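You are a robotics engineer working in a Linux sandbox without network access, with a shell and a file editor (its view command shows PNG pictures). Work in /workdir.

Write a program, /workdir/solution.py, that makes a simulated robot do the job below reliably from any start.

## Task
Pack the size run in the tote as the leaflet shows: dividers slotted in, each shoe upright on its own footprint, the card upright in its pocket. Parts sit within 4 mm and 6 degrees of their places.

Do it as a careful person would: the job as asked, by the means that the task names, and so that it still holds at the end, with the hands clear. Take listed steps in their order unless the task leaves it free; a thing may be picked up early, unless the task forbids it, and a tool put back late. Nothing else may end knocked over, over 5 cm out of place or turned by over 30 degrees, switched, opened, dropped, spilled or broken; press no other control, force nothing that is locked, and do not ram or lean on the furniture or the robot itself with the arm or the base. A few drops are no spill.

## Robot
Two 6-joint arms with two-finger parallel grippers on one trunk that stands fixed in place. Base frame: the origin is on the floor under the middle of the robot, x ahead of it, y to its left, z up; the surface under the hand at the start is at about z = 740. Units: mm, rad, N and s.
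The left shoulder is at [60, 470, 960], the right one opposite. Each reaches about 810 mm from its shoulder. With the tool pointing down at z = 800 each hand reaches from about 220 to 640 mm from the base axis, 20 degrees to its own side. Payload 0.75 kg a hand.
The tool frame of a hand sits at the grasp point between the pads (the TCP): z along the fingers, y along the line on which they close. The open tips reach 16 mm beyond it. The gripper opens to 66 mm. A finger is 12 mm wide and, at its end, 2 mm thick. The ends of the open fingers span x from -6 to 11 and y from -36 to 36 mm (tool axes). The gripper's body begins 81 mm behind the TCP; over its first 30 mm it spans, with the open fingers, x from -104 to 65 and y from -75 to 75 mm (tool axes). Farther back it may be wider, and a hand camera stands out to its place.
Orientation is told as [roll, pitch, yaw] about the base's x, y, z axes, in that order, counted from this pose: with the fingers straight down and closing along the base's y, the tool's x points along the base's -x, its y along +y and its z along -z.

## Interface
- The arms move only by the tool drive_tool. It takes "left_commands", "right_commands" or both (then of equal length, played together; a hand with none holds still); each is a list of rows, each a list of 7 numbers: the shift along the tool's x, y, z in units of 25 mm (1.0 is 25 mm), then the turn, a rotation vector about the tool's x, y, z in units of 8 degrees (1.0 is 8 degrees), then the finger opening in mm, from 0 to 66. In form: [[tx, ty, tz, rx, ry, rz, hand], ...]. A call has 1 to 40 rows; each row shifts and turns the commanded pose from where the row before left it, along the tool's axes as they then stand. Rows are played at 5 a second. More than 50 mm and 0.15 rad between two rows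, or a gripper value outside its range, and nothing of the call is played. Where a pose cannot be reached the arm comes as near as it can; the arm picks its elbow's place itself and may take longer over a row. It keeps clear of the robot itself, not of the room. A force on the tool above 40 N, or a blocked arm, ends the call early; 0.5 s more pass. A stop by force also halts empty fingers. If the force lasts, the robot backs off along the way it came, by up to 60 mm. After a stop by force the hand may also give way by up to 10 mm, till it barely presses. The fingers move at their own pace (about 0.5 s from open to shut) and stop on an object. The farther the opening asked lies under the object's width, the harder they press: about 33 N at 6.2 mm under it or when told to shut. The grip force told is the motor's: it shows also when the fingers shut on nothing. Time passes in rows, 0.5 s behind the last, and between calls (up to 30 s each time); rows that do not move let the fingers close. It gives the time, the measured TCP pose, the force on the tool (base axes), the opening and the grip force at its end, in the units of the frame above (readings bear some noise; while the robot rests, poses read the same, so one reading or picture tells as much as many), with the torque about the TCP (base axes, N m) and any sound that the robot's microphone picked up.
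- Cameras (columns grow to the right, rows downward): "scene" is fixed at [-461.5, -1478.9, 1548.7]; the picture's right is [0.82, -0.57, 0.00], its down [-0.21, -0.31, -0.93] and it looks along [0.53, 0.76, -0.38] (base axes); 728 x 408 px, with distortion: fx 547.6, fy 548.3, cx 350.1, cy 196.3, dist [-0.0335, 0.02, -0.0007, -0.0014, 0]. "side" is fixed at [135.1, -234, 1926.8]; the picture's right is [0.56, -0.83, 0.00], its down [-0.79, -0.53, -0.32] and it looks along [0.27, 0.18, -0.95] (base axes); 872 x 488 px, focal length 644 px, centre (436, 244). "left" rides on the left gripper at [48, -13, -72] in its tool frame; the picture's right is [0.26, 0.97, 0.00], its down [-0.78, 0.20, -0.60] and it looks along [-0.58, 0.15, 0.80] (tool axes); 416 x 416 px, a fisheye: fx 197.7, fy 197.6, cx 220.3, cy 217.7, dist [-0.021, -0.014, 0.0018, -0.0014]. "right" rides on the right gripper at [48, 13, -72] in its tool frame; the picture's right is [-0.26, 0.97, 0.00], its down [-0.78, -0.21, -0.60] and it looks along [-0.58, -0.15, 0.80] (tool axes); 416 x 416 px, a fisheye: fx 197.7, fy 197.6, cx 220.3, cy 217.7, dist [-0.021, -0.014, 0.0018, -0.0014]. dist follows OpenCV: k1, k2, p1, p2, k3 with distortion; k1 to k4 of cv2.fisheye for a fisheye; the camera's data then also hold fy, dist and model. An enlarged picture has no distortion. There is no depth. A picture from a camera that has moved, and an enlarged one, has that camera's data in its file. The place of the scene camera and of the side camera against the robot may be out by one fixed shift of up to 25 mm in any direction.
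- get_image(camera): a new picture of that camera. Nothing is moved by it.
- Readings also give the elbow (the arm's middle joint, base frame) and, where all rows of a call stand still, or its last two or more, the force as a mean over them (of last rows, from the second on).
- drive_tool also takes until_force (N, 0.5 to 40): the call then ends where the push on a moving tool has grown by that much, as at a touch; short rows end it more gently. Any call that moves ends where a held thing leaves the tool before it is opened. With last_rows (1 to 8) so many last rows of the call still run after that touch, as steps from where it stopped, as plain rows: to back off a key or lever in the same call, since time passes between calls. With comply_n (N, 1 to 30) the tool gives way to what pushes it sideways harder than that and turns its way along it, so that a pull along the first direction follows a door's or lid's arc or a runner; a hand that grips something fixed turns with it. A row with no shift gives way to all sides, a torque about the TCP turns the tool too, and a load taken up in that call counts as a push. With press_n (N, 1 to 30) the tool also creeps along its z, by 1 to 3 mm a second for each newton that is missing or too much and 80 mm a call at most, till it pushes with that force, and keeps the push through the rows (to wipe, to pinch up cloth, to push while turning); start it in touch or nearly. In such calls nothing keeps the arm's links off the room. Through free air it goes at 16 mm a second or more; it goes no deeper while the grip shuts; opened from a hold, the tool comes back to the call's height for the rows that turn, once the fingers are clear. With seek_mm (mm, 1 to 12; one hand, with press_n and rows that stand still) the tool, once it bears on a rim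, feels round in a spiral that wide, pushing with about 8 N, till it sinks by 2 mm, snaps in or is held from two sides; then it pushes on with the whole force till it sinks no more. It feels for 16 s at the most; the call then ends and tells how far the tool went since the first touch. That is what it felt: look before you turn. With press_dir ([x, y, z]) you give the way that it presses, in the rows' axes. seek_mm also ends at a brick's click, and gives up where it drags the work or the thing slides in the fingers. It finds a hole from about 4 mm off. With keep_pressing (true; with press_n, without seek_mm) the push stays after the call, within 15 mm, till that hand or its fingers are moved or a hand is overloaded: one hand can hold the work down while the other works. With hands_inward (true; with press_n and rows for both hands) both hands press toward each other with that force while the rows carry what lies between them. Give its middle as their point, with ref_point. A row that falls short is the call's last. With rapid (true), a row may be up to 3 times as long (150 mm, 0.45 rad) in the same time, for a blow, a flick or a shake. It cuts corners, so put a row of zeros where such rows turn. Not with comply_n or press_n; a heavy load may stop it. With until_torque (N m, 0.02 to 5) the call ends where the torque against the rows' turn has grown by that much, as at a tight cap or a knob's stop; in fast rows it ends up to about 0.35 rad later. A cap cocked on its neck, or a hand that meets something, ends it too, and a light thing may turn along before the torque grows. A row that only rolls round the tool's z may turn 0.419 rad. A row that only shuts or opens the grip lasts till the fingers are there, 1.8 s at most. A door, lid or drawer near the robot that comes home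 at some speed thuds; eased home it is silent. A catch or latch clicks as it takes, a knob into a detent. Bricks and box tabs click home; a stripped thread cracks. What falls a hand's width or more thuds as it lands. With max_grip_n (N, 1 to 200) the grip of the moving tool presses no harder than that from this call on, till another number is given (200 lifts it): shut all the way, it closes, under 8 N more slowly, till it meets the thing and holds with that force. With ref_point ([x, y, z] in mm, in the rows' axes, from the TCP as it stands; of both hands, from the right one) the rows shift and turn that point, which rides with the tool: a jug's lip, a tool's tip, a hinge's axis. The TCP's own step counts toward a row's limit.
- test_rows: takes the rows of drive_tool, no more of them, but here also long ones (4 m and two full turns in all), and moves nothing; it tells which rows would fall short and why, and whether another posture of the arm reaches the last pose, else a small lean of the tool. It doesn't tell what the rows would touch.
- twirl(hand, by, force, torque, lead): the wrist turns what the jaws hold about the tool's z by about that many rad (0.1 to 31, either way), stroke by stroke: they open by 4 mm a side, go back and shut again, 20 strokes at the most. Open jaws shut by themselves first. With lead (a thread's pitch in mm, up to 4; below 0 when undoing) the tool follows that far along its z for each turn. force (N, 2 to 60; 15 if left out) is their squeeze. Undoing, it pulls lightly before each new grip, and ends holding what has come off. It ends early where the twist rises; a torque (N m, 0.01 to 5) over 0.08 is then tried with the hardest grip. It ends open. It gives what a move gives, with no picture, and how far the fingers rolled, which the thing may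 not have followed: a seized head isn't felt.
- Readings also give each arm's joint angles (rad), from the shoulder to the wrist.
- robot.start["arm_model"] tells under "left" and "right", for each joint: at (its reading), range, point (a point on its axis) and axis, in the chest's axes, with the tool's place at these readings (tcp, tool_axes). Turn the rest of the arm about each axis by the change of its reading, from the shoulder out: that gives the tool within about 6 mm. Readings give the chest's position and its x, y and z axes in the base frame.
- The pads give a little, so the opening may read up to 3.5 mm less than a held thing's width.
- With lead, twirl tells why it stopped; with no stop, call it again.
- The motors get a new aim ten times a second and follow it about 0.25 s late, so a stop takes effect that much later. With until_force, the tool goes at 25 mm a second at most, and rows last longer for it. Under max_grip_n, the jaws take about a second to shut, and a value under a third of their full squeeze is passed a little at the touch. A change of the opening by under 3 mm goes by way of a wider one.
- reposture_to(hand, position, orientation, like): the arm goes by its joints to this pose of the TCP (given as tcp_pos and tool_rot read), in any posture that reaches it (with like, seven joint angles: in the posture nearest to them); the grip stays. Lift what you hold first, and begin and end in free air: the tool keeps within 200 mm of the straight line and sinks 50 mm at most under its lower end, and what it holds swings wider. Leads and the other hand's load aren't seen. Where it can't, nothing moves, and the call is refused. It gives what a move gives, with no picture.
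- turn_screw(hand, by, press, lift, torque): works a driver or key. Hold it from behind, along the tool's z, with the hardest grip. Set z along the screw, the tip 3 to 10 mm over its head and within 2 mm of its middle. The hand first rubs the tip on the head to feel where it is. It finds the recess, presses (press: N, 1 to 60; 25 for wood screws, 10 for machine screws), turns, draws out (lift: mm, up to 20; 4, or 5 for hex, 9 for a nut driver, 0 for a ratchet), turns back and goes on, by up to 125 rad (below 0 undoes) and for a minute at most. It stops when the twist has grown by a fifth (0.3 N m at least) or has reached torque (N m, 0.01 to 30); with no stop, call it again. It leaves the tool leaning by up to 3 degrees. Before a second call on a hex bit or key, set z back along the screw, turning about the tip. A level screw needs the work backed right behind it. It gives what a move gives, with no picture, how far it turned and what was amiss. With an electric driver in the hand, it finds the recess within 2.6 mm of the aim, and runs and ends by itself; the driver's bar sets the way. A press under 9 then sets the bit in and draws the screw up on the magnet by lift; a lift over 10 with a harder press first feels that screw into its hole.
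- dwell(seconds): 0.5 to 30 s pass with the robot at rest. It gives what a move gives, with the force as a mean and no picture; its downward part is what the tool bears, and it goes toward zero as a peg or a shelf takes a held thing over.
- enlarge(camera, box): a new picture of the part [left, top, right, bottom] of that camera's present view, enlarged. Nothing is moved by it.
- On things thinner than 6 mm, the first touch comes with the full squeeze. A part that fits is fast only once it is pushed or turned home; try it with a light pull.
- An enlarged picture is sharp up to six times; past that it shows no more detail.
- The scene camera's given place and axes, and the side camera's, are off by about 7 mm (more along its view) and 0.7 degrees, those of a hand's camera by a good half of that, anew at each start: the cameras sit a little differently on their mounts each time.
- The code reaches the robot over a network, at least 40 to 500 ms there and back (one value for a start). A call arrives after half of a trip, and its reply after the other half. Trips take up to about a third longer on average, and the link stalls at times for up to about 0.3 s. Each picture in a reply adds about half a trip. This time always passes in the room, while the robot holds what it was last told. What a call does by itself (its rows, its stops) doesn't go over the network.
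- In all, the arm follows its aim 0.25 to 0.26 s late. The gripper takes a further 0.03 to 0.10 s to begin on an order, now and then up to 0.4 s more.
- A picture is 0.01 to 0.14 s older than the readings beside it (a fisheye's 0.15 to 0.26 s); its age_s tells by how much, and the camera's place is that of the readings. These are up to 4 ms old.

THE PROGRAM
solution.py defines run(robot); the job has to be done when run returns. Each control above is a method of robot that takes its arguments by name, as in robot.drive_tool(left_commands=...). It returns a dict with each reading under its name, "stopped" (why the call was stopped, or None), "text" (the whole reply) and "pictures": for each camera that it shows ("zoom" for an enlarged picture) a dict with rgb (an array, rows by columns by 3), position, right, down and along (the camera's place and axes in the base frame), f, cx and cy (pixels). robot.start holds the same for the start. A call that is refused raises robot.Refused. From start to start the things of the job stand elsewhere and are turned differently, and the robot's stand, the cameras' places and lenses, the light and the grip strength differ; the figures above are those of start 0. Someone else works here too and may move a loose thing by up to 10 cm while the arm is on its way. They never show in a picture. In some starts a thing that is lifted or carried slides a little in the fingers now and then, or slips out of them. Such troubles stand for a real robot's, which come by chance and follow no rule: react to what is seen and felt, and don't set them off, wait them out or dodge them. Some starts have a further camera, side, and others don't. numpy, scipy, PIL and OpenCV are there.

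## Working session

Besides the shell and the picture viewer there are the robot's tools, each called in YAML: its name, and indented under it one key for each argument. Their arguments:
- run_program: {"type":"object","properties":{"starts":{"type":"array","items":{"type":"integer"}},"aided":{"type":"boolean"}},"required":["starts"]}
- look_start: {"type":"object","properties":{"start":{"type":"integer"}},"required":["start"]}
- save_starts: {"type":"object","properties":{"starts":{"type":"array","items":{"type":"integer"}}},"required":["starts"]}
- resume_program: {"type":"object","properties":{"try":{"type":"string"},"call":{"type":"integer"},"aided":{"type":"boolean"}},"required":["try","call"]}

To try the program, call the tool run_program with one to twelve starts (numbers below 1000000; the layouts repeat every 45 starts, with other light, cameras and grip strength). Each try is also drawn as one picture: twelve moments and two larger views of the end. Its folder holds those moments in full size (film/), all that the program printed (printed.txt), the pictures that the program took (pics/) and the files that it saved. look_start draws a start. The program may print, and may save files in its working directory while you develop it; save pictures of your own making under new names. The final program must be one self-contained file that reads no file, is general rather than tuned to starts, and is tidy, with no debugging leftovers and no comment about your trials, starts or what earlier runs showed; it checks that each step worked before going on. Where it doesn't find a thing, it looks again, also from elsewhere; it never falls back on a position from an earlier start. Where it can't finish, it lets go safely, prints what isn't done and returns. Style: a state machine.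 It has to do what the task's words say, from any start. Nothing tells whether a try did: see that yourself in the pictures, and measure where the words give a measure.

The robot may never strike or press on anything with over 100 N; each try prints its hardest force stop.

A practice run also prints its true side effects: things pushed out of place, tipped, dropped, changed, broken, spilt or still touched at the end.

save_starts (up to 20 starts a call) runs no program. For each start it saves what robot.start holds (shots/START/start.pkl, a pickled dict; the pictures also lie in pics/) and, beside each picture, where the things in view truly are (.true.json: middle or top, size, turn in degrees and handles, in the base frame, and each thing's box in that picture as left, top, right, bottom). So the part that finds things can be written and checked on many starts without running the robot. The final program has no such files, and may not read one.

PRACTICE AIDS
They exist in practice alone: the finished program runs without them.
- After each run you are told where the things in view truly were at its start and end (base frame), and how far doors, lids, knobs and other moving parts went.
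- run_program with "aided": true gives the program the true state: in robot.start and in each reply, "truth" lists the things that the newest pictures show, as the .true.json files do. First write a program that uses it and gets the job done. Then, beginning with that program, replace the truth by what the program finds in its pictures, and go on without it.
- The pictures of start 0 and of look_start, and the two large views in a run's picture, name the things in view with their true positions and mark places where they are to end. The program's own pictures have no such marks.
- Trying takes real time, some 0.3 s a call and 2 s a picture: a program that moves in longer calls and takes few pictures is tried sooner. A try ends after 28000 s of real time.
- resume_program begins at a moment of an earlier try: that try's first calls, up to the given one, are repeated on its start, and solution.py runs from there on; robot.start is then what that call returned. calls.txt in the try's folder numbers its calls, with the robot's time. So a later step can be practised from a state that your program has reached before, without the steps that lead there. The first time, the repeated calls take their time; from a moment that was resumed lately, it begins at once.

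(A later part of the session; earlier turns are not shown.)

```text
truly, at the end (base frame, mm): brown divider middle [445.0, -78.0, 774.0], turned 0.0 degrees; brown divider middle [445.0, 2.0, 774.0], turned 0.0 degrees; brown divider middle [445.0, 84.0, 774.0], turned 0.0 degrees; white divider middle [445.0, 2.0, 774.0], turned -90.0 degrees; pink shoe middle [358.0, 122.0, 775.0], turned -90.0 degrees; pink shoe middle [359.0, 43.0, 775.0], turned -89.0 degrees; yellow shoe middle [359.0, -38.0, 777.0], turned -90.0 degrees; yellow shoe middle [359.0, -120.0, 777.0], turned -90.0 degrees; green shoe middle [531.0, 125.0, 779.0], turned -90.0 degrees; green shoe middle [531.0, 44.0, 779.0], turned -90.0 degrees; red shoe middle [531.0, -39.0, 781.0], turned -90.0 degrees; red shoe middle [531.0, -118.0, 781.0], turned -89.0 degrees; size run card middle [269.0, 3.0, 800.0], turned -90.0 degrees; divider stand middle [516.0, 291.0, 752.0], turned -86.0 degrees; card stand middle [281.0, 229.0, 751.0], turned -110.0 degrees; shoe strap middle [365.0, 122.0, 790.0], turned to -0.0 degrees (shut 0.0, open 110.0)
truly, parts that move: shoe strap turns from 0 (shut) to 110 (open) degrees: -0 at the start, -0 to -0 on the way, -0 at the end; shoe strap turns from 0 (shut) to 110 (open) degrees: -0 at the start, -0 to -0 on the way, -0 at the end; shoe strap turns from 0 (shut) to 110 (open) degrees: -0 at the start, -0 to -0 on the way, -0 at the end; shoe strap turns from 0 (shut) to 110 (open) degrees: -0 at the start, -0 to -0 on the way, -0 at the end; shoe strap turns from 0 (shut) to 110 (open) degrees: -0 at the start, -0 to -0 on the way, -0 at the end; shoe strap turns from 0 (shut) to 110 (open) degrees: -0 at the start, -0 to -0 on the way, -0 at the end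; shoe strap turns from 0 (shut) to 110 (open) degrees: -0 at the start, -0 to -0 on the way, -0 at the end; shoe strap turns from 0 (shut) to 110 (open) degrees: -0 at the start, -0 to -0 on the way, -0 at the end
The tote is packed.

start 36: the program ran to its end; ended at 1737 s after 1054 calls; force stops 0; side effects: none; picture: runs/034_start36/film.png
truly, at the start (base frame, mm): brown divider middle [483.0, 246.0, 776.0], turned 6.0 degrees; brown divider middle [479.0, 281.0, 776.0], turned 6.0 degrees; brown divider middle [475.0, 317.0, 776.0], turned 6.0 degrees; white divider middle [471.0, 353.0, 776.0], turned 6.0 degrees; pink shoe middle [260.0, -343.0, 771.0], turned -85.0 degrees; pink shoe middle [483.0, -220.0, 771.0], turned -94.0 degrees; yellow shoe middle [260.0, 467.0, 773.0], turned -10.0 degrees; yellow shoe middle [404.0, -475.0, 773.0], turned 180.0 degrees; green shoe middle [299.0, -218.0, 775.0], turned -93.0 degrees; green shoe middle [469.0, -329.0, 775.0], turned 82.0 degrees; red shoe middle [270.0, -492.0, 778.0], turned -112.0 degrees; red shoe middle [472.0, 498.0, 777.0], turned 102.0 degrees; size run card middle [240.0, 249.0, 776.0], turned -64.0 degrees; grooved tote middle [391.0, 0.0, 776.0], turned -90.0 degrees; shoe strap middle [464.0, 496.0, 796.0], turned to -0.0 degrees (shut 0.0, open 110.0); shoe strap middle [307.0, -218.0, 793.0], turned to -0.0 degrees (shut 0.0, open 110.0)
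truly, at the end (base frame, mm): brown divider middle [395.0, -80.0, 774.0], turned 0.0 degrees; brown divider middle [395.0, 1.0, 774.0], turned 0.0 degrees; brown divider middle [396.0, 81.0, 774.0], turned 0.0 degrees; white divider middle [395.0, 0.0, 774.0], turned -90.0 degrees; pink shoe middle [308.0, 122.0, 775.0], turned -90.0 degrees; pink shoe middle [309.0, 41.0, 775.0], turned -90.0 degrees; yellow shoe middle [309.0, -39.0, 777.0], turned -91.0 degrees; yellow shoe middle [307.0, -122.0, 777.0], turned -90.0 degrees; green shoe middle [481.0, 122.0, 779.0], turned -90.0 degrees; green shoe middle [481.0, 40.0, 779.0], turned -90.0 degrees; red shoe middle [480.0, -42.0, 781.0], turned -91.0 degrees; red shoe middle [479.0, -122.0, 781.0], turned -90.0 degrees; size run card middle [218.0, 1.0, 800.0], turned 90.0 degrees; divider stand middle [477.0, 298.0, 752.0], turned -83.0 degrees; card stand middle [240.0, 250.0, 751.0], turned -64.0 degrees; shoe strap middle [315.0, -123.0, 794.0], turned to -0.0 degrees (shut 0.0, open 110.0)
truly, parts that move: shoe strap turns from 0 (shut) to 110 (open) degrees: -0 at the start, -0 to -0 on the way, -0 at the end; shoe strap turns from 0 (shut) to 110 (open) degrees: -0 at the start, -0 to -0 on the way, -0 at the end; shoe strap turns from 0 (shut) to 110 (open) degrees: -0 at the start, -0 to -0 on the way, -0 at the end; shoe strap turns from 0 (shut) to 110 (open) degrees: -0 at the start, -0 to -0 on the way, -0 at the end; shoe strap turns from 0 (shut) to 110 (open) degrees: -0 at the start, -0 to -0 on the way, -0 at the end; shoe strap turns from 0 (shut) to 110 (open) degrees: -0 at the start, -0 to -0 on the way, -0 at the end; shoe strap turns from 0 (shut) to 110 (open) degrees: -0 at the start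, -0 to -0 on the way, -0 at the end; shoe strap turns from 0 (shut) to 110 (open) degrees: -0 at the start, -0 to -0 on the way, -0 at the end
pick: the left pink shoe is not where it was
The tote is packed.

start 37: the program ran to its end; ended at 2364 s after 1514 calls; force stops 0; side effects: none; picture: runs/034_start37/film.png
truly, at the start (base frame, mm): brown divider middle [612.0, 268.0, 776.0], turned -1.0 degrees; brown divider middle [612.0, 304.0, 776.0], turned -1.0 degrees; brown divider middle [613.0, 340.0, 776.0], turned -1.0 degrees; white divider middle [613.0, 376.0, 776.0], turned -1.0 degrees; pink shoe middle [421.0, -285.0, 771.0], turned -70.0 degrees; pink shoe middle [576.0, -212.0, 771.0], turned 169.0 degrees; yellow shoe middle [405.0, 484.0, 773.0], turned -8.0 degrees; yellow shoe middle [550.0, -413.0, 773.0], turned 1.0 degrees; green shoe middle [420.0, -179.0, 775.0], turned -90.0 degrees; green shoe middle [680.0, -308.0, 775.0], turned -16.0 degrees; red shoe middle [417.0, -401.0, 778.0], turned 86.0 degrees; red shoe middle [579.0, 513.0, 777.0], turned -83.0 degrees; size run card middle [393.0, 331.0, 776.0], turned -105.0 degrees; shoe strap middle [406.0, 492.0, 790.0], turned to -0.0 degrees (shut 0.0, open 110.0); card stand middle [391.0, 332.0, 751.0], turned -105.0 degrees; shoe strap middle [428.0, -179.0, 793.0], turned to -0.0 degrees (shut 0.0, open 110.0)
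truly, at the end (base frame, mm): brown divider middle [546.0, -30.0, 774.0], turned 0.0 degrees; brown divider middle [545.0, 52.0, 774.0], turned 0.0 degrees; brown divider middle [546.0, 132.0, 774.0], turned 0.0 degrees; white divider middle [545.0, 52.0, 774.0], turned -90.0 degrees; pink shoe middle [458.0, 174.0, 775.0], turned -91.0 degrees; pink shoe middle [458.0, 91.0, 775.0], turned -91.0 degrees; yellow shoe middle [457.0, 12.0, 777.0], turned -91.0 degrees; yellow shoe middle [457.0, -70.0, 777.0], turned -90.0 degrees; green shoe middle [630.0, 174.0, 779.0], turned -90.0 degrees; green shoe middle [631.0, 92.0, 779.0], turned -91.0 degrees; red shoe middle [631.0, 12.0, 781.0], turned -90.0 degrees; red shoe middle [631.0, -69.0, 781.0], turned -90.0 degrees; size run card middle [367.0, 52.0, 800.0], turned 90.0 degrees; card stand middle [389.0, 333.0, 751.0], turned -105.0 degrees; shoe strap middle [465.0, 174.0, 790.0], turned to -0.0 degrees (shut 0.0, open 110.0); divider stand middle [612.0, 321.0, 752.0], turned -91.0 degrees
truly, parts that move: shoe strap turns from 0 (shut) to 110 (open) degrees: -0 at the start, -0 to -0 on the way, -0 at the end; shoe strap turns from 0 (shut) to 110 (open) degrees: -0 at the start, -0 to -0 on the way, -0 at the end; shoe strap turns from 0 (shut) to 110 (open) degrees: -0 at the start, -0 to -0 on the way, -0 at the end; shoe strap turns from 0 (shut) to 110 (open) degrees: -0 at the start, -0 to -0 on the way, -0 at the end; shoe strap turns from 0 (shut) to 110 (open) degrees: -0 at the start, -0 to -0 on the way, -0 at the end; shoe strap turns from 0 (shut) to 110 (open) degrees: -0 at the start, -0 to -0 on the way, -0 at the end; shoe strap turns from 0 (shut) to 110 (open) degrees: -0 at the start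, -0 to -0 on the way, -0 at the end; shoe strap turns from 0 (shut) to 110 (open) degrees: -0 at the start, -0 to -0 on the way, -0 at the end
calibrate: the sightings of the tote do not agree
pick: the right arm was stopped: stopped in row 9 (right hand): the held thing left the tool; the commanded pose is now the measured one
pick: the right arm was stopped: stopped in row 9 (right hand): the held thing left the tool; the commanded pose is now the measured one
The tote is packed.

start 38: the program ran to its end; ended at 1874 s after 1179 calls; force stops 0; side effects: none; picture: runs/034_start38/film.png
truly, at the start (base frame, mm): brown divider middle [612.0, 153.0, 776.0], turned -1.0 degrees; brown divider middle [613.0, 189.0, 776.0], turned -1.0 degrees; brown divider middle [613.0, 225.0, 776.0], turned -1.0 degrees; white divider middle [614.0, 261.0, 776.0], turned -1.0 degrees; pink shoe middle [446.0, -403.0, 771.0], turned -105.0 degrees; pink shoe middle [595.0, -289.0, 771.0], turned -88.0 degrees; yellow shoe middle [415.0, 360.0, 773.0], turned 178.0 degrees; yellow shoe middle [626.0, -551.0, 773.0], turned -92.0 degrees; green shoe middle [409.0, -291.0, 775.0], turned -90.0 degrees; green shoe middle [630.0, -381.0, 775.0], turned -82.0 degrees; red shoe middle [421.0, -571.0, 778.0], turned 111.0 degrees; red shoe middle [690.0, 415.0, 777.0], turned 37.0 degrees; size run card middle [367.0, 204.0, 776.0], turned -99.0 degrees; card stand middle [366.0, 204.0, 751.0], turned -99.0 degrees; shoe strap middle [415.0, 353.0, 790.0], turned to -0.0 degrees (shut 0.0, open 110.0); shoe strap middle [416.0, -291.0, 793.0], turned to -0.0 degrees (shut 0.0, open 110.0)
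truly, at the end (base frame, mm): brown divider middle [544.0, -133.0, 774.0], turned 180.0 degrees; brown divider middle [543.0, -52.0, 774.0], turned 0.0 degrees; brown divider middle [543.0, 30.0, 774.0], turned 0.0 degrees; white divider middle [543.0, -52.0, 774.0], turned -90.0 degrees; pink shoe middle [457.0, 71.0, 775.0], turned -90.0 degrees; pink shoe middle [456.0, -10.0, 775.0], turned -90.0 degrees; yellow shoe middle [455.0, -93.0, 777.0], turned -90.0 degrees; yellow shoe middle [457.0, -172.0, 777.0], turned -90.0 degrees; green shoe middle [630.0, 69.0, 779.0], turned -90.0 degrees; green shoe middle [628.0, -12.0, 779.0], turned -90.0 degrees; red shoe middle [630.0, -92.0, 781.0], turned -90.0 degrees; red shoe middle [631.0, -174.0, 781.0], turned -90.0 degrees; size run card middle [366.0, -53.0, 800.0], turned -90.0 degrees; shoe strap middle [465.0, -173.0, 794.0], turned to -0.0 degrees (shut 0.0, open 110.0); card stand middle [364.0, 205.0, 751.0], turned -99.0 degrees; shoe strap middle [462.0, -92.0, 794.0], turned to -0.0 degrees (shut 0.0, open 110.0)
truly, parts that move: shoe strap turns from 0 (shut) to 110 (open) degrees: -0 at the start, -0 to -0 on the way, -0 at the end; shoe strap turns from 0 (shut) to 110 (open) degrees: -0 at the start, -0 to -0 on the way, -0 at the end; shoe strap turns from 0 (shut) to 110 (open) degrees: -0 at the start, -0 to -0 on the way, -0 at the end; shoe strap turns from 0 (shut) to 110 (open) degrees: -0 at the start, -0 to -0 on the way, -0 at the end; shoe strap turns from 0 (shut) to 110 (open) degrees: -0 at the start, -0 to -0 on the way, -0 at the end; shoe strap turns from 0 (shut) to 110 (open) degrees: -0 at the start, -0 to -0 on the way, -0 at the end; shoe strap turns from 0 (shut) to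 110 (open) degrees: -0 at the start, -0 to -0 on the way, -0 at the end; shoe strap turns from 0 (shut) to 110 (open) degrees: -0 at the start, -0 to -0 on the way, -0 at the end
pick: the left red shoe is not where it was
insert: the card has not gone into its slots
The tote is packed.

start 39: the program ran to its end; ended at 1659 s after 1004 calls; force stops 0; side effects: none; picture: runs/034_start39/film.png
truly, at the start (base frame, mm): brown divider middle [494.0, 171.0, 776.0], turned -1.0 degrees; brown divider middle [495.0, 207.0, 776.0], turned -1.0 degrees; brown divider middle [496.0, 243.0, 776.0], turned -1.0 degrees; white divider middle [497.0, 278.0, 776.0], turned -1.0 degrees; pink shoe middle [329.0, -384.0, 771.0], turned -89.0 degrees; pink shoe middle [489.0, -274.0, 771.0], turned -92.0 degrees; yellow shoe middle [303.0, 393.0, 773.0], turned 9.0 degrees; yellow shoe middle [485.0, -568.0, 773.0], turned 25.0 degrees; green shoe middle [323.0, -283.0, 775.0], turned -97.0 degrees; green shoe middle [525.0, -393.0, 775.0], turned 67.0 degrees; red shoe middle [321.0, -519.0, 778.0], turned 0.0 degrees; red shoe middle [614.0, 384.0, 777.0], turned -99.0 degrees; size run card middle [263.0, 261.0, 776.0], turned -101.0 degrees; grooved tote middle [441.0, -50.0, 776.0], turned -90.0 degrees; shoe strap middle [302.0, 400.0, 790.0], turned to -0.0 degrees (shut 0.0, open 110.0); shoe strap middle [331.0, -284.0, 793.0], turned to -0.0 degrees (shut 0.0, open 110.0)
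truly, at the end (base frame, mm): brown divider middle [445.0, -131.0, 774.0], turned -180.0 degrees; brown divider middle [445.0, -50.0, 774.0], turned 0.0 degrees; brown divider middle [445.0, 31.0, 774.0], turned 0.0 degrees; white divider middle [445.0, -51.0, 774.0], turned -90.0 degrees; pink shoe middle [357.0, 70.0, 775.0], turned -90.0 degrees; pink shoe middle [356.0, -10.0, 775.0], turned -90.0 degrees; yellow shoe middle [359.0, -92.0, 777.0], turned -90.0 degrees; yellow shoe middle [358.0, -173.0, 777.0], turned -90.0 degrees; green shoe middle [531.0, 70.0, 779.0], turned -91.0 degrees; green shoe middle [531.0, -11.0, 779.0], turned -90.0 degrees; red shoe middle [531.0, -91.0, 781.0], turned -90.0 degrees; red shoe middle [531.0, -172.0, 781.0], turned -90.0 degrees; size run card middle [268.0, -50.0, 800.0], turned -90.0 degrees; shoe strap middle [366.0, -173.0, 794.0], turned to -0.0 degrees (shut 0.0, open 110.0); card stand middle [264.0, 262.0, 751.0], turned -100.0 degrees; shoe strap middle [540.0, -172.0, 800.0], turned to -0.0 degrees (shut 0.0, open 110.0)
truly, parts that move: shoe strap turns from 0 (shut) to 110 (open) degrees: -0 at the start, -0 to -0 on the way, -0 at the end; shoe strap turns from 0 (shut) to 110 (open) degrees: -0 at the start, -0 to -0 on the way, -0 at the end; shoe strap turns from 0 (shut) to 110 (open) degrees: -0 at the start, -0 to -0 on the way, -0 at the end; shoe strap turns from 0 (shut) to 110 (open) degrees: -0 at the start, -0 to -0 on the way, -0 at the end; shoe strap turns from 0 (shut) to 110 (open) degrees: -0 at the start, -0 to -0 on the way, -0 at the end; shoe strap turns from 0 (shut) to 110 (open) degrees: -0 at the start, -0 to -0 on the way, -0 at the end; shoe strap turns from 0 (shut)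 to 110 (open) degrees: -0 at the start, -0 to -0 on the way, -0 at the end; shoe strap turns from 0 (shut) to 110 (open) degrees: -0 at the start, -0 to -0 on the way, -0 at the end
pick: the left arm was stopped: stopped in row 9 (left hand): the held thing left the tool; the commanded pose is now the measured one
pick: the right arm was stopped: stopped in row 9 (right hand): the held thing left the tool; the commanded pose is now the measured one
The tote is packed.

start 40: the program ran to its end; ended at 1534 s after 836 calls; force stops 0; side effects: none; picture: runs/034_start40/film.png
truly, at the start (base frame, mm): brown divider middle [640.0, 269.0, 776.0], turned 2.0 degrees; brown divider middle [639.0, 305.0, 776.0], turned 2.0 degrees; brown divider middle [638.0, 341.0, 776.0], turned 2.0 degrees; white divider middle [636.0, 377.0, 776.0], turned 2.0 degrees; pink shoe middle [411.0, -271.0, 771.0], turned -90.0 degrees; pink shoe middle [648.0, -178.0, 771.0], turned 98.0 degrees; yellow shoe middle [431.0, 473.0, 773.0], turned -103.0 degrees; yellow shoe middle [602.0, -383.0, 773.0], turned -102.0 degrees; green shoe middle [451.0, -189.0, 775.0], turned -96.0 degrees; green shoe middle [633.0, -276.0, 775.0], turned 84.0 degrees; red shoe middle [449.0, -420.0, 778.0], turned 172.0 degrees; red shoe middle [638.0, 530.0, 777.0], turned 178.0 degrees; size run card middle [388.0, 271.0, 776.0], turned -69.0 degrees; shoe strap middle [449.0, -428.0, 796.0], turned to -0.0 degrees (shut 0.0, open 110.0); shoe strap middle [439.0, 472.0, 790.0], turned to -0.0 degrees (shut 0.0, open 110.0); card stand middle [387.0, 270.0, 751.0], turned -69.0 degrees
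truly, at the end (base frame, mm): brown divider middle [545.0, -31.0, 774.0], turned 0.0 degrees; brown divider middle [545.0, 50.0, 774.0], turned 0.0 degrees; brown divider middle [544.0, 132.0, 774.0], turned 0.0 degrees; white divider middle [544.0, 50.0, 774.0], turned -90.0 degrees; pink shoe middle [457.0, 173.0, 775.0], turned -90.0 degrees; pink shoe middle [648.0, -178.0, 771.0], turned 98.0 degrees; yellow shoe middle [431.0, 473.0, 773.0], turned -103.0 degrees; yellow shoe middle [602.0, -383.0, 773.0], turned -102.0 degrees; green shoe middle [545.0, 626.0, 775.0], turned -61.0 degrees; green shoe middle [394.0, -206.0, 775.0], turned -150.0 degrees; red shoe middle [453.0, 325.0, 778.0], turned -1.0 degrees; red shoe middle [635.0, -526.0, 777.0], turned -60.0 degrees; size run card middle [388.0, 271.0, 776.0], turned -69.0 degrees; shoe strap middle [439.0, 472.0, 790.0], turned to -0.0 degrees (shut 0.0, open 110.0); shoe strap middle [453.0, 334.0, 796.0], turned to -0.0 degrees (shut 0.0, open 110.0); shoe strap middle [398.0, -213.0, 793.0], turned to -0.0 degrees (shut 0.0, open 110.0)
truly, parts that move: shoe strap turns from 0 (shut) to 110 (open) degrees: -0 at the start, -0 to -0 on the way, -0 at the end; shoe strap turns from 0 (shut) to 110 (open) degrees: -0 at the start, -0 to -0 on the way, -0 at the end; shoe strap turns from 0 (shut) to 110 (open) degrees: -0 at the start, -0 to -0 on the way, -0 at the end; shoe strap turns from 0 (shut) to 110 (open) degrees: -0 at the start, -0 to -0 on the way, -0 at the end; shoe strap turns from 0 (shut) to 110 (open) degrees: -0 at the start, -0 to -0 on the way, -0 at the end; shoe strap turns from 0 (shut) to 110 (open) degrees: -0 at the start, -0 to -0 on the way, -0 at the end; shoe strap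 turns from 0 (shut) to 110 (open) degrees: -0 at the start, -0 to -0 on the way, -0 at the end; shoe strap turns from 0 (shut) to 110 (open) degrees: -0 at the start, -0 to -0 on the way, -0 at the end
pick: the left pink shoe is not where it was
plan: there is no way to move the right pink shoe
plan: there is no way to move the right pink shoe
plan: there is no way to move the right pink shoe
plan: there is no way to move the right pink shoe
plan: there is no way to move the right pink shoe
plan: there is no way to move the right pink shoe
plan: there is no way to move the right pink shoe
plan: there is no way to move the right pink shoe
plan: there is no way to move the right pink shoe
plan: there is no way to move the right pink shoe
plan: there is no way to move the right pink shoe
plan: there is no way to move the right pink shoe
Not packed: right pink shoe, left yellow shoe, right yellow shoe, left green shoe, right green shoe, left red shoe, right red shoe, card

start 41: the program ran to its end; ended at 1932 s after 1043 calls; force stops 0; side effects: none; picture: runs/034_start41/film.png
truly, at the start (base frame, mm): brown divider middle [442.0, 265.0, 776.0], turned -2.0 degrees; brown divider middle [443.0, 301.0, 776.0], turned -2.0 degrees; brown divider middle [445.0, 337.0, 776.0], turned -2.0 degrees; white divider middle [446.0, 373.0, 776.0], turned -2.0 degrees; pink shoe middle [299.0, -281.0, 771.0], turned -93.0 degrees; pink shoe middle [506.0, -159.0, 771.0], turned -91.0 degrees; yellow shoe middle [342.0, 491.0, 773.0], turned -172.0 degrees; yellow shoe middle [512.0, -399.0, 773.0], turned -102.0 degrees; green shoe middle [309.0, -161.0, 775.0], turned -90.0 degrees; green shoe middle [483.0, -270.0, 775.0], turned 88.0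 degrees; red shoe middle [324.0, -431.0, 778.0], turned -60.0 degrees; red shoe middle [490.0, 562.0, 777.0], turned -52.0 degrees; size run card middle [231.0, 335.0, 776.0], turned -103.0 degrees; grooved tote middle [391.0, 50.0, 776.0], turned -90.0 degrees; shoe strap middle [343.0, 483.0, 790.0], turned to -0.0 degrees (shut 0.0, open 110.0); shoe strap middle [317.0, -161.0, 793.0], turned to -0.0 degrees (shut 0.0, open 110.0)
truly, at the end (base frame, mm): brown divider middle [395.0, -30.0, 774.0], turned 1.0 degrees; brown divider middle [395.0, 51.0, 774.0], turned 1.0 degrees; brown divider middle [394.0, 132.0, 774.0], turned 1.0 degrees; white divider middle [394.0, 51.0, 774.0], turned -90.0 degrees; pink shoe middle [306.0, 171.0, 775.0], turned -90.0 degrees; pink shoe middle [307.0, 90.0, 775.0], turned -90.0 degrees; yellow shoe middle [308.0, 12.0, 777.0], turned -89.0 degrees; yellow shoe middle [310.0, -72.0, 777.0], turned -89.0 degrees; green shoe middle [480.0, 174.0, 779.0], turned -90.0 degrees; green shoe middle [481.0, 92.0, 779.0], turned -90.0 degrees; red shoe middle [480.0, 11.0, 781.0], turned -90.0 degrees; red shoe middle [482.0, -70.0, 781.0], turned -89.0 degrees; size run card middle [231.0, 335.0, 776.0], turned -103.0 degrees; divider stand middle [444.0, 319.0, 752.0], turned -92.0 degrees; card stand middle [230.0, 335.0, 751.0], turned -103.0 degrees; shoe strap middle [313.0, 171.0, 790.0], turned to -0.0 degrees (shut 0.0, open 110.0)
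truly, parts that move: shoe strap turns from 0 (shut) to 110 (open) degrees: -0 at the start, -0 to -0 on the way, -0 at the end; shoe strap turns from 0 (shut) to 110 (open) degrees: -0 at the start, -0 to -0 on the way, -0 at the end; shoe strap turns from 0 (shut) to 110 (open) degrees: -0 at the start, -0 to -0 on the way, -0 at the end; shoe strap turns from 0 (shut) to 110 (open) degrees: -0 at the start, -0 to -0 on the way, -0 at the end; shoe strap turns from 0 (shut) to 110 (open) degrees: -0 at the start, -0 to -0 on the way, -0 at the end; shoe strap turns from 0 (shut) to 110 (open) degrees: -0 at the start, -0 to -0 on the way, -0 at the end; shoe strap turns from 0 (shut) to 110 (open) degrees: -0 at the start, -0 to -0 on the way, -0 at the end; shoe strap turns from 0 (shut) to 110 (open) degrees: -0 at the start, -0 to -0 on the way, -0 at the end
pick: the left arm was stopped: stopped in row 8 (left hand): the held thing left the tool; the commanded pose is now the measured one
pick: the left arm was stopped: stopped in row 9 (left hand): the held thing left the tool; the commanded pose is now the measured one
plan: there is no way to move the card
plan: there is no way to move the card
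plan: there is no way to move the card
plan: there is no way to move the card
plan: there is no way to move the card
plan: there is no way to move the card
plan: there is no way to move the card
plan: there is no way to move the card
plan: there is no way to move the card
plan: there is no way to move the card
plan: there is no way to move the card
plan: there is no way to move the card
Not packed: card

start 42: the program ran to its end; ended at 1747 s after 1268 calls; force stops 0; side effects: none; picture: runs/034_start42/film.png
truly, at the start (base frame, mm): brown divider middle [580.0, 217.0, 776.0], turned -1.0 degrees; brown divider middle [580.0, 253.0, 776.0], turned -1.0 degrees; brown divider middle [581.0, 289.0, 776.0], turned -1.0 degrees; white divider middle [581.0, 325.0, 776.0], turned -1.0 degrees; pink shoe middle [407.0, -340.0, 771.0], turned -108.0 degrees; pink shoe middle [569.0, -236.0, 771.0], turned -99.0 degrees; yellow shoe middle [408.0, 430.0, 773.0], turned 160.0 degrees; yellow shoe middle [556.0, -495.0, 773.0], turned 38.0 degrees; green shoe middle [364.0, -228.0, 775.0], turned -82.0 degrees; green shoe middle [585.0, -343.0, 775.0], turned 92.0 degrees; red shoe middle [411.0, -505.0, 778.0], turned -160.0 degrees; red shoe middle [671.0, 490.0, 777.0], turned -25.0 degrees; size run card middle [353.0, 242.0, 776.0], turned -108.0 degrees; shoe strap middle [414.0, -513.0, 796.0], turned to -0.0 degrees (shut 0.0, open 110.0); shoe strap middle [405.0, 423.0, 790.0], turned to -0.0 degrees (shut 0.0, open 110.0); shoe strap middle [551.0, -489.0, 790.0], turned to -0.0 degrees (shut 0.0, open 110.0)
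truly, at the end (base frame, mm): brown divider middle [490.0, -80.0, 774.0], turned 0.0 degrees; brown divider middle [491.0, 2.0, 774.0], turned 0.0 degrees; brown divider middle [492.0, 82.0, 774.0], turned 0.0 degrees; white divider middle [491.0, 1.0, 774.0], turned -90.0 degrees; pink shoe middle [404.0, 122.0, 775.0], turned -91.0 degrees; pink shoe middle [405.0, 43.0, 775.0], turned -90.0 degrees; yellow shoe middle [403.0, -38.0, 777.0], turned -91.0 degrees; yellow shoe middle [403.0, -120.0, 777.0], turned -90.0 degrees; green shoe middle [578.0, 123.0, 779.0], turned -91.0 degrees; green shoe middle [577.0, 41.0, 779.0], turned -90.0 degrees; red shoe middle [576.0, -39.0, 781.0], turned -91.0 degrees; red shoe middle [577.0, -121.0, 781.0], turned -90.0 degrees; size run card middle [314.0, 3.0, 800.0], turned 90.0 degrees; card stand middle [352.0, 243.0, 751.0], turned -107.0 degrees; shoe strap middle [411.0, -120.0, 794.0], turned to -0.0 degrees (shut 0.0, open 110.0); divider stand middle [580.0, 272.0, 752.0], turned -91.0 degrees
truly, parts that move: shoe strap turns from 0 (shut) to 110 (open) degrees: -0 at the start, -0 to -0 on the way, -0 at the end; shoe strap turns from 0 (shut) to 110 (open) degrees: -0 at the start, -0 to -0 on the way, -0 at the end; shoe strap turns from 0 (shut) to 110 (open) degrees: -0 at the start, -0 to -0 on the way, -0 at the end; shoe strap turns from 0 (shut) to 110 (open) degrees: -0 at the start, -0 to -0 on the way, -0 at the end; shoe strap turns from 0 (shut) to 110 (open) degrees: -0 at the start, -0 to -0 on the way, -0 at the end; shoe strap turns from 0 (shut) to 110 (open) degrees: -0 at the start, -0 to -0 on the way, -0 at the end; shoe strap turns from 0 (shut) to 110 (open) degrees: -0 at the start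, -0 to -0 on the way, -0 at the end; shoe strap turns from 0 (shut) to 110 (open) degrees: -0 at the start, -0 to -0 on the way, -0 at the end
insert: the card has not gone into its slots
insert: the card has not gone into its slots
insert: the card has not gone into its slots
carry: the left arm finds no free way
carry: the left arm finds no free way
carry: the left arm finds no free way
The tote is packed.

start 43: the program ran to its end; ended at 1438 s after 1016 calls; force stops 0; side effects: none; picture: runs/034_start43/film.png
truly, at the start (base frame, mm): brown divider middle [520.0, 141.0, 776.0], turned -4.0 degrees; brown divider middle [522.0, 177.0, 776.0], turned -4.0 degrees; brown divider middle [524.0, 213.0, 776.0], turned -4.0 degrees; white divider middle [526.0, 249.0, 776.0], turned -4.0 degrees; pink shoe middle [321.0, -467.0, 771.0], turned -86.0 degrees; pink shoe middle [508.0, -331.0, 771.0], turned -94.0 degrees; yellow shoe middle [365.0, 375.0, 773.0], turned 19.0 degrees; yellow shoe middle [560.0, -581.0, 773.0], turned -32.0 degrees; green shoe middle [330.0, -331.0, 775.0], turned -82.0 degrees; green shoe middle [507.0, -427.0, 775.0], turned 88.0 degrees; red shoe middle [313.0, -628.0, 778.0], turned 6.0 degrees; red shoe middle [551.0, 423.0, 777.0], turned -145.0 degrees; size run card middle [297.0, 154.0, 776.0], turned -81.0 degrees; shoe strap middle [362.0, 382.0, 790.0], turned to -0.0 degrees (shut 0.0, open 110.0); card stand middle [296.0, 154.0, 751.0], turned -81.0 degrees; grooved tote middle [441.0, -100.0, 776.0], turned -90.0 degrees
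truly, at the end (base frame, mm): brown divider middle [444.0, -180.0, 774.0], turned 180.0 degrees; brown divider middle [445.0, -99.0, 774.0], turned 180.0 degrees; brown divider middle [444.0, -18.0, 774.0], turned 0.0 degrees; white divider middle [445.0, -99.0, 774.0], turned -90.0 degrees; pink shoe middle [358.0, 23.0, 775.0], turned -91.0 degrees; pink shoe middle [358.0, -60.0, 775.0], turned -90.0 degrees; yellow shoe middle [359.0, -139.0, 777.0], turned -90.0 degrees; yellow shoe middle [358.0, -220.0, 777.0], turned -90.0 degrees; green shoe middle [532.0, 22.0, 779.0], turned -91.0 degrees; green shoe middle [531.0, -60.0, 779.0], turned -90.0 degrees; red shoe middle [531.0, -139.0, 781.0], turned -90.0 degrees; red shoe middle [530.0, -221.0, 781.0], turned -90.0 degrees; size run card middle [268.0, -98.0, 800.0], turned 90.0 degrees; shoe strap middle [365.0, -221.0, 794.0], turned to -0.0 degrees (shut 0.0, open 110.0); shoe strap middle [539.0, -222.0, 800.0], turned to -0.0 degrees (shut 0.0, open 110.0); shoe strap middle [366.0, -138.0, 794.0], turned to -0.0 degrees (shut 0.0, open 110.0)
truly, parts that move: shoe strap turns from 0 (shut) to 110 (open) degrees: -0 at the start, -0 to -0 on the way, -0 at the end; shoe strap turns from 0 (shut) to 110 (open) degrees: -0 at the start, -0 to -0 on the way, -0 at the end; shoe strap turns from 0 (shut) to 110 (open) degrees: -0 at the start, -0 to -0 on the way, -0 at the end; shoe strap turns from 0 (shut) to 110 (open) degrees: -0 at the start, -0 to -0 on the way, -0 at the end; shoe strap turns from 0 (shut) to 110 (open) degrees: -0 at the start, -0 to -0 on the way, -0 at the end; shoe strap turns from 0 (shut) to 110 (open) degrees: -0 at the start, -0 to -0 on the way, -0 at the end; shoe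 strap turns from 0 (shut) to 110 (open) degrees: -0 at the start, -0 to -0 on the way, -0 at the end; shoe strap turns from 0 (shut) to 110 (open) degrees: -0 at the start, -0 to -0 on the way, -0 at the end
The tote is packed.
```

```bash
cd /workdir; mkdir -p dev/v5 && cp dev/src/*.py dev/v5/; cat dev/src/70_plan.py
```

```text
# ---------------------------------------------------------------- planning

BACK_OFF = shift(z=-55)                     # of a hand from a board that the other one holds
LEG_COST = 2.5                              # of one more regrasp, against the costs of awkward grasps
FINGER_ROOM = box(-45, 5, -50, 50, 0, 60, ANY)      # round a shoe that is yet to be taken
WORKTOP = np.array([(-220, -630), (195, 630)])      # the part of the table on which shoes may be put down
# Where the largest shoe can be held when it has fallen. Each is x, y, z; the slope and the roll of the hold;
# its width and its cost; and the middle and the range of its pitches.
SHOE_HOLDS = [
    (-20, 0, 46, 0, 0, 48, 0, 30, 60),      # across the collar,
    (-44, 0, 32, 0, 0, 49, 1, 90, 90),      # the heel,
    (-22, 0, 12, 0, 0, 52, 1, 180, 60),     # the waist
    (60, 0, 16, 0, 0, 54, 3, -90, 90),      # and the toe;
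    (48, 9, 22, 10, 90, 38, 1, 0, 45),      # from the sole to the top;
    (27, 7, 27, 10, 90, 50, 1.5, 0, 45),
    (-43, 17, 30, 0, 90, 55, 2, 0, 45),
    (62, 7, 20, 5, 90, 30, 3.5, 0, 45),
    (-28, 20.5, 49, 0, 0, 7, 2.2, 0, 30)]   # by a side wall
# A grasp: the tool's pose in the part's frame and the gap between the fingers as they meet the part; the same
# when the part has settled in them; and a cost.
GRASP = [("pose", float, (4, 4)), ("span", float), ("held", float, (4, 4)), ("width", float), ("cost", float)]
FINGER_POINTS = np.vstack([FINGER.cloud(25), FINGER.cloud(3)[FINGER.cloud(3)[:, 2] > -25]])
HAND_POINTS = np.vstack([FINGER_POINTS, apply(MIRROR, FINGER_POINTS), PALM.cloud(25)])


def hand_cloud(gap):
    """Points on the hand, for one gap between the fingers or for each of many."""
    sides = np.repeat((0.5, -0.5, 0), [len(FINGER_POINTS)] * 2 + [len(PALM.cloud(25))])
    return HAND_POINTS + np.multiply.outer(gap, sides)[..., None] * (0, 1, 0)


def grasp_table(holds, flip_cost=0):
    """Grasps for these holds: each a pose with z toward the hand, a width, a cost, and costs by pitch and by roll."""
    rows = []
    for spot, width, cost, pitches, rolls in holds:
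        for pitch, roll, flip in itertools.product(pitches, rolls, (0, 1)):
            pose = spot @ turn_y(-pitch * DEG) @ turn_x(roll * DEG) @ DOWN @ turn_z(flip * np.pi) @ FINGERTIPS
            rows.append((pose, width, pose, width, cost + pitches[pitch] + rolls[roll] + flip * flip_cost))
    return np.rec.array(rows, GRASP)


def varied(grasps, mesh):
    """The grasps, also begun askew or off centre, for where there is little room."""
    rows = []
    for grasp, roll in itertools.product(grasps, range(-39, 40, 13)):
        pose = grasp.pose @ inverse(FINGERTIPS) @ turn_x(roll * DEG) @ FINGERTIPS
        x, y, z = apply(inverse(pose), mesh.cloud(4)).T
        y = y[(z < 16) & (np.abs(x - 3) < 10 - 0.3 * z) & (np.abs(y) < 0.7 * grasp.width + 8)]
        if np.ptp(y) < OPEN - 3 and (abs(roll) < 30 or grasp.width < 10):
            cost = grasp.cost + abs(roll) / 9 + abs(np.ptp(y) - grasp.width) / 5
            rows += [(pose @ shift(y=(y.min() + y.max()) / 2 + offset), np.ptp(y), grasp.held, grasp.width,
                      cost + abs(offset) / 2) for offset in (0, -3, 3)]
    return np.rec.array(rows, GRASP)


def tumbled(pose):
    return lean(pose) > 7 * DEG or pose[2, 3] > FLOOR + 6


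class Part(Body):
    """A thing to be packed; its place is given in the tote. It keeps the legs that went wrong with it."""

    def __init__(self, name, mesh, material, place):
        super().__init__(mesh)
        self.name, self.material, self.place, self.half = name, material, place, mesh.points[:, 0].max()
        self.stand, self.packed, self.placings, self.failures = None, False, 0, []
        self.lost_at = None

    @property
    def fallen(self):
        return isinstance(self, Shoe) and self.pose is not None and tumbled(self.pose)


class Board(Part):
    """A divider or the card. It fits either way round, and waits in a slot of a stand."""

    turns, drops = (np.eye(4), turn_z(np.pi)), (0,)
    play = spread((1, 1, 3), (0.3, 1, 0.3))

    def __init__(self, name, mesh, material, place, depth, stand, slot):
        super().__init__(name, mesh, material, place)
        self.stand, self.slot = stand, shift(0, slot * RACK_PITCH, STAND_FLOOR)
        offsets = [x for x in (0, 14, 26, 45, 70, 100) if x < self.half and (x or mesh is not LONG_DIVIDER)]
        pitches = {pitch: (pitch / 40) ** 2 for pitch in range(-60, 61, 10)}
        thickness = np.ptp(mesh.points[:, 1])
        self.grasps = grasp_table([(shift(x, 0, BOARD_HEIGHT - depth), thickness, (x / 60) ** 2, pitches, {0: 0})
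                                   for x in sorted({*offsets, *(-x for x in offsets)})])

    def error(self, tote):
        """0 if both its lower corners are down in their slots, else infinite."""
        corners = apply(inverse(tote.pose @ self.place) @ self.pose, [(self.half, 0, 0), (-self.half, 0, 0)])
        seated = np.abs(corners[:, 1]).max() < 4 and corners[:, 2].max() < 3 + self.half / 42
        return 0 if seated and lean(self.pose) < 6 * DEG else np.inf


class Shoe(Part):
    """Where slanting fingers have no room in a cell, they let go one of the drops over its floor."""

    turns, drops = (np.eye(4),), (0, 3, 6, 10)
    play = spread((4, 4, 0.3), (0.2, 0.2, 3))

    def __init__(self, index):
        colour, scale = index // 2, SHOE_SCALES[index // 2]
        name = f"{('left', 'right')[index % 2]} {('pink', 'yellow', 'green', 'red')[colour]} shoe"
        super().__init__(name, SHOES[index], colour, cell(index) @ shift(-0.5))
        pitches = {pitch: (pitch / (30 if pitch > 0 else 18)) ** 2 for pitch in range(-20, 56, 5)}
        rolls = {roll: (roll / 7) ** 2 for roll in range(-12, 13, 4)}
        by_collar = [(shift(-20 * scale, 0, 62 * scale - depth), 48 * scale, cost, pitches, rolls)
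                     for depth, cost in ((13, 0), (9, 0.5), (6, 1.4))]
        by_wall = [(shift((pitch / 5 - 30) * scale, y * scale, 49 * scale), 7 * scale, 3.5,
                    {pitch: (pitch / 18) ** 2}, {0: 0}) for y in (-20.5, 20.5) for pitch in range(-20, 41, 10)]
        self.grasps = grasp_table(by_collar + by_wall, 0.45)
        self.rescue_grasps = grasp_table(
            [(shift(x * scale, side * y * scale, z * scale) @ turn_y(slope * DEG) @ turn_x(-side * roll * DEG),
              width * scale, cost, {middle + by: (by / reach) ** 2 for by in range(-reach, reach + 1, 15)}, {0: 0})
             for x, y, z, slope, roll, width, cost, middle, reach in SHOE_HOLDS for side in {1, -1 if y else 1}])

    def error(self, tote):
        """How far it is from its place, as a share of what the task allows."""
        return (apart(level(tote.pose @ self.place), level(self.pose)) / (4, 6)).max() if not self.fallen else np.inf


class Leg:
    """An arm takes a part by a grasp and brings it to a goal, given in the tote; with a taker, to the other hand."""

    def __init__(self, part, arm, grasp, margin, goal):
        self.part, self.arm, self.grasp, self.goal = part, arm, grasp, goal
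        self.opening = min(grasp.span + margin, OPEN)
        self.taker = self.source = self.stand = None
        self.tries = 0


class Planner:
    """Finds the cheapest way for a part from where it is to its place, among these obstacles."""

    def __init__(self, bench, part, obstacles):
        self.bench, self.part, self.obstacles = bench, part, obstacles
        self.grasps = varied(part.rescue_grasps, part.mesh) if part.fallen else part.grasps
        self.relief = Relief(obstacles + bench.surroundings(), 0)
        self.goals = [(bench.tote.pose @ part.place @ turn @ shift(z=drop), drop / 2.5)
                      for turn in part.turns for drop in part.drops]
        self.costs = np.array([self.grasps.cost + LEG_COST] * 2)
        for leg in part.failures:
            difference = (((self.grasps.pose - leg.grasp.pose) / (0.6, 0.6, 0.6, 20)) ** 2).sum((1, 2))
            self.costs[bench.arms.index(leg.arm)] += 1.5 * np.exp(-difference)

    def tools(self, pose):
        """Per grasp: the tool as it takes the part from where it is, or as it holds it at any other pose."""
        return pose @ (self.grasps.pose if pose is self.part.pose else self.grasps.held)

    def effort(self, pose):
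        """Per arm and grasp: what it costs to take the part from this pose, or to leave it there."""
        tools = np.array([shift(), shift(z=CRUISE + 4)])[:, None] @ self.tools(pose)
        slant = 1 + tools[0, :, 2, 2]
        grounded = (tools[0, :, 2, :3] @ PALM.points.T).min(1) + tools[0, :, 2, 3] < 4
        strain = np.array([arm.strain(tools).max(0) for arm in self.bench.arms]) + 5 * slant * self.part.fallen
        return np.float32(np.where(grounded | (slant > 0.57), np.inf, strain + self.costs / 2))

    def keep(self, choice):
        self.grasps, self.costs = self.grasps[choice], self.costs[:, choice]

    def in_cell(self, pose):
        return self.bench.in_tote(pose) and not self.part.fallen

    def crowding(self, pose):
        """Per grasp: 0 if the fingers have room to open with the part at this pose, 1 if barely, else infinite.

        To take a part, they may also wedge their way in where only their tips have room, at a high cost.
        """
        tools, room, least = self.tools(pose), {}, np.inf
        for margin in (0, 6) if self.in_cell(pose) else (0, 6, 11, 17, 24):
            hand = hand_cloud(np.minimum(self.grasps.span + margin, OPEN + 4))
            points = hand @ tools[:, :3, :3].transpose(0, 2, 1) + tools[:, None, :3, 3]
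            room[margin] = least = np.minimum(least, points[..., 2] - self.relief.under(points))
        tips = room[6][:, HAND_POINTS[:, 2] > 10].min(1) > 2
        lack = np.where(tips & (pose is self.part.pose), np.maximum(-room[6].min(1), 0), np.inf)
        narrow = room[0 if self.in_cell(pose) else 11]
        return np.select([least.min(1) > 0, narrow.min(1) > 0, lack < 20], [0, 1, 3 + lack / 2], np.inf)

    def leg(self, arm, grasp, source, goal):
        crowding = 0 if source is None else 2 if self.in_cell(source) else self.crowding(source)[grasp]
        return Leg(self.part, self.bench.arms[arm], self.grasps[grasp], {0: 21, 1: 10}.get(crowding, 8),
                   inverse(self.bench.tote.pose) @ goal)

    def table_spots(self):
        """Poses on the table at which a shoe can be put down for a regrasp."""
        rooms = [Body(FINGER_ROOM, body.pose) for body in self.obstacles if isinstance(body, Shoe) and not body.packed]
        relief, spots = Relief(self.obstacles + rooms, 12), {}
        places = itertools.product(range(150, -181, -30), range(615, 214, -20), (1, -1))
        for (x, y, side), yaw in itertools.product(places, range(0, 360, 30)):
            pose = shift(x, self.bench.tote.pose[1, 3] + y * side) @ turn_z(yaw * DEG)
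            points = apply(pose, self.part.mesh.points)[:, :2]
            if (points == np.clip(points, *WORKTOP)).all() and not relief.under(points).any():
                spots[x // 90, y // 80, side, yaw] = pose
        return list(spots.values())

    def empty_cells(self):
        cells = [self.bench.tote.pose @ cell(index) for index in range(8)]
        return [pose for pose in cells if self.relief.under(apply(pose, SHOES[0].points)).max() < 2 * FLOOR]

    def by_relays(self, spots, ends=None):
        """The cost and the first leg of the best way via these spots; ends are other goals, each with its cost."""
        ends = ends or self.goals
        poses, count = [self.part.pose] + spots + [pose for pose, _ in ends], 1 + len(spots)
        effort, checked = np.array([self.effort(pose) for pose in poses]), set()
        while True:
            remaining = np.float32([np.inf] * count + [cost for _, cost in ends])
            for _ in range(3):
                onward = effort + remaining[:, None, None]
                total = effort[:count] + onward.min(0)
                remaining[1:count] = total[1:].min((1, 2))
            if total[0].min() == np.inf:
                return np.inf, None
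            stops, grasps = [0], []
            while stops[-1] < count:
                grasps.append(divmod(total[stops[-1]].argmin(), len(self.grasps)))
                stops.append(onward[:, grasps[-1][0], grasps[-1][1]].argmin())
            if checked.issuperset(stops):
                return total[0].min(), self.leg(*grasps[0], poses[0], poses[stops[1]])
            for stop in set(stops) - checked:
                effort[stop] += self.crowding(poses[stop])
            checked.update(stops)

    def by_hand_over(self, limit):
        """The cost and the leg of the best way through the air from hand to hand, if it is under the limit."""
        take, *leave = (self.effort(pose) + self.crowding(pose) + self.costs / 2 + LEG_COST / 4
                        for pose in [self.part.pose] + [goal for goal, _ in self.goals])
        ways = sorted((take[giver, first] + leave[goal][1 - giver, second], giver, first, second, goal)
                      for giver, first in np.argwhere(take < limit) for goal in range(len(leave))
                      for second in np.flatnonzero(leave[goal][1 - giver] < limit))
        hand, grasps = hand_cloud(24), self.grasps.pose
        tree = cKDTree(hand)
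        for cost, giver, first, second, goal in itertools.takewhile(lambda way: way[0] < limit, ways):
            if tree.query(apply(inverse(grasps[first]) @ grasps[second], hand), distance_upper_bound=20)[0].min() > 20:
                taker = self.leg(1 - giver, second, None, self.goals[goal][0])
                meeting = self.meeting(self.bench.arms[giver], grasps[first], taker)
                if meeting is not None:
                    leg = self.leg(giver, first, self.part.pose, meeting)
                    leg.taker = taker
                    return cost, leg
        return np.inf, None

    def meeting(self, giver, grasp, taker):
        """A pose in the air at which both hands can hold the part, or None."""
        middle = sum(arm.shoulder[:3, 3] for arm in self.bench.arms) / 2
        relief = Relief(self.obstacles + self.bench.surroundings(), 14)
        found = []
        for x, y, z, yaw in itertools.product((300, 380), (0, -70, 70), (130, 190), range(0, 360, 30)):
            pose = shift(middle[0] + x, middle[1] + y, z) @ turn_z(yaw * DEG)
            holds = [(giver, pose @ grasp), (taker.arm, pose @ taker.grasp.pose)]
            if all(arm.reaches(np.array([tool, tool @ BACK_OFF])).all() for arm, tool in holds):
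                joints = np.array([arm.nearest(tool) for arm, tool in holds])
                found.append((((joints - (0, 0, 1.5, 0, 1.2, 0)) ** 2 @ (1, 1, 1, 1, 1, 0.3)).sum(), pose, joints))
        for _, pose, joints in sorted(found, key=lambda entry: entry[0])[:12]:
            one, two = (cloud(arm.limbs(angles)[2:4], 15) for arm, angles in zip((giver, taker.arm), joints))
            if cKDTree(one).query(two)[0].min() > 24 and relief.clearance(np.vstack([one, two])) > 20:
                return pose
        return None

    def best(self):
        direct = self.by_relays([])
        if direct[0] < 2.4 * LEG_COST:
            return direct
        if isinstance(self.part, Shoe):
            return self.by_relays(self.table_spots() + self.empty_cells())
        return min(direct, self.by_hand_over(direct[0]), key=lambda way: way[0])

    def righting(self):
        """The leg that sets a fallen shoe on the table: so that it settles on its sole, or else on its side."""
        self.keep(self.effort(self.part.pose).min(0) < np.inf)
        if not len(self.grasps):
            return None
        taking = (self.effort(self.part.pose) + self.costs / 2).min(0) + self.crowding(self.part.pose)
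        self.keep(np.argsort(taking)[:100])
        spots, cramped = self.table_spots(), Relief(self.obstacles, 45)
        spots = [(spot, abs(spot[1, 3]) / 300 + 1.5 * cramped.under(apply(spot, self.part.mesh.points)).any())
                 for spot in spots[::len(spots) // 400 + 1]]
        ends = []
        for roll, pitch in [*itertools.product((0, -15, 15, -29, 29, -38, 38), (0, -22, 22)),
                            *itertools.product((95, -95, 125, -125), (0,))]:
            attitude = turn_y(pitch * DEG) @ turn_x(roll * DEG)
            attitude[2, 3] = 2 - apply(attitude, self.part.mesh.points)[:, 2].min()
            cost = min((roll / 15) ** 2, abs(roll) / 5) + (pitch / 15) ** 2
            ends += [(spot @ attitude, cost + more) for spot, more in spots]
        cost, leg = self.by_relays([], ends)
        LOG('  righting', self.part.name, round(float(cost), 1), len(spots))
        return leg

    def ahead_of(self, earlier):
        """The leg, if any, by which a shoe had better cross over before the earlier ones fill their cells."""
        bench = self.bench
        later = Planner(bench, self.part, bench.standing(self.part, *earlier)
                        + [Body(part.mesh, bench.tote.pose @ part.place) for part in earlier])
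        if_left = np.inf if bench.in_tote(self.part.pose) else later.best()[0]
        if if_left < 4 * LEG_COST:
            return None
        arrival = np.min([later.effort(goal) + later.crowding(goal) + cost for goal, cost in self.goals], 0)
        spots = self.table_spots()
        ends = [(spot, (later.effort(spot) + arrival).min()) for spot in spots]
        ends += [(goal, cost + 6 * LEG_COST) for goal, cost in self.goals]
        cost, leg = self.by_relays(spots + self.empty_cells(), [end for end in ends if end[1] < np.inf])
        LOG('  ahead', self.part.name, round(float(if_left), 1), round(float(cost), 1))
        return leg if cost < if_left - 0.5 else None


def next_leg(bench, waiting):
    """The leg to be done now, for the parts that are still to be packed, in their order; None if there is no way."""
    def planner(part):
        return Planner(bench, part, bench.standing(part))

    def legs():
        yield from (planner(part).righting() for part in waiting if part.fallen)
        for index, part in enumerate(waiting):
            if index and isinstance(waiting[0], Shoe) and isinstance(part, Shoe) and part.pose is not None:
                if 3 < part.error(bench.tote) < np.inf:
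                    yield planner(part).ahead_of(waiting[:index])
        yield planner(waiting[0]).best()[1]

    return next(filter(None, legs()), None)
```

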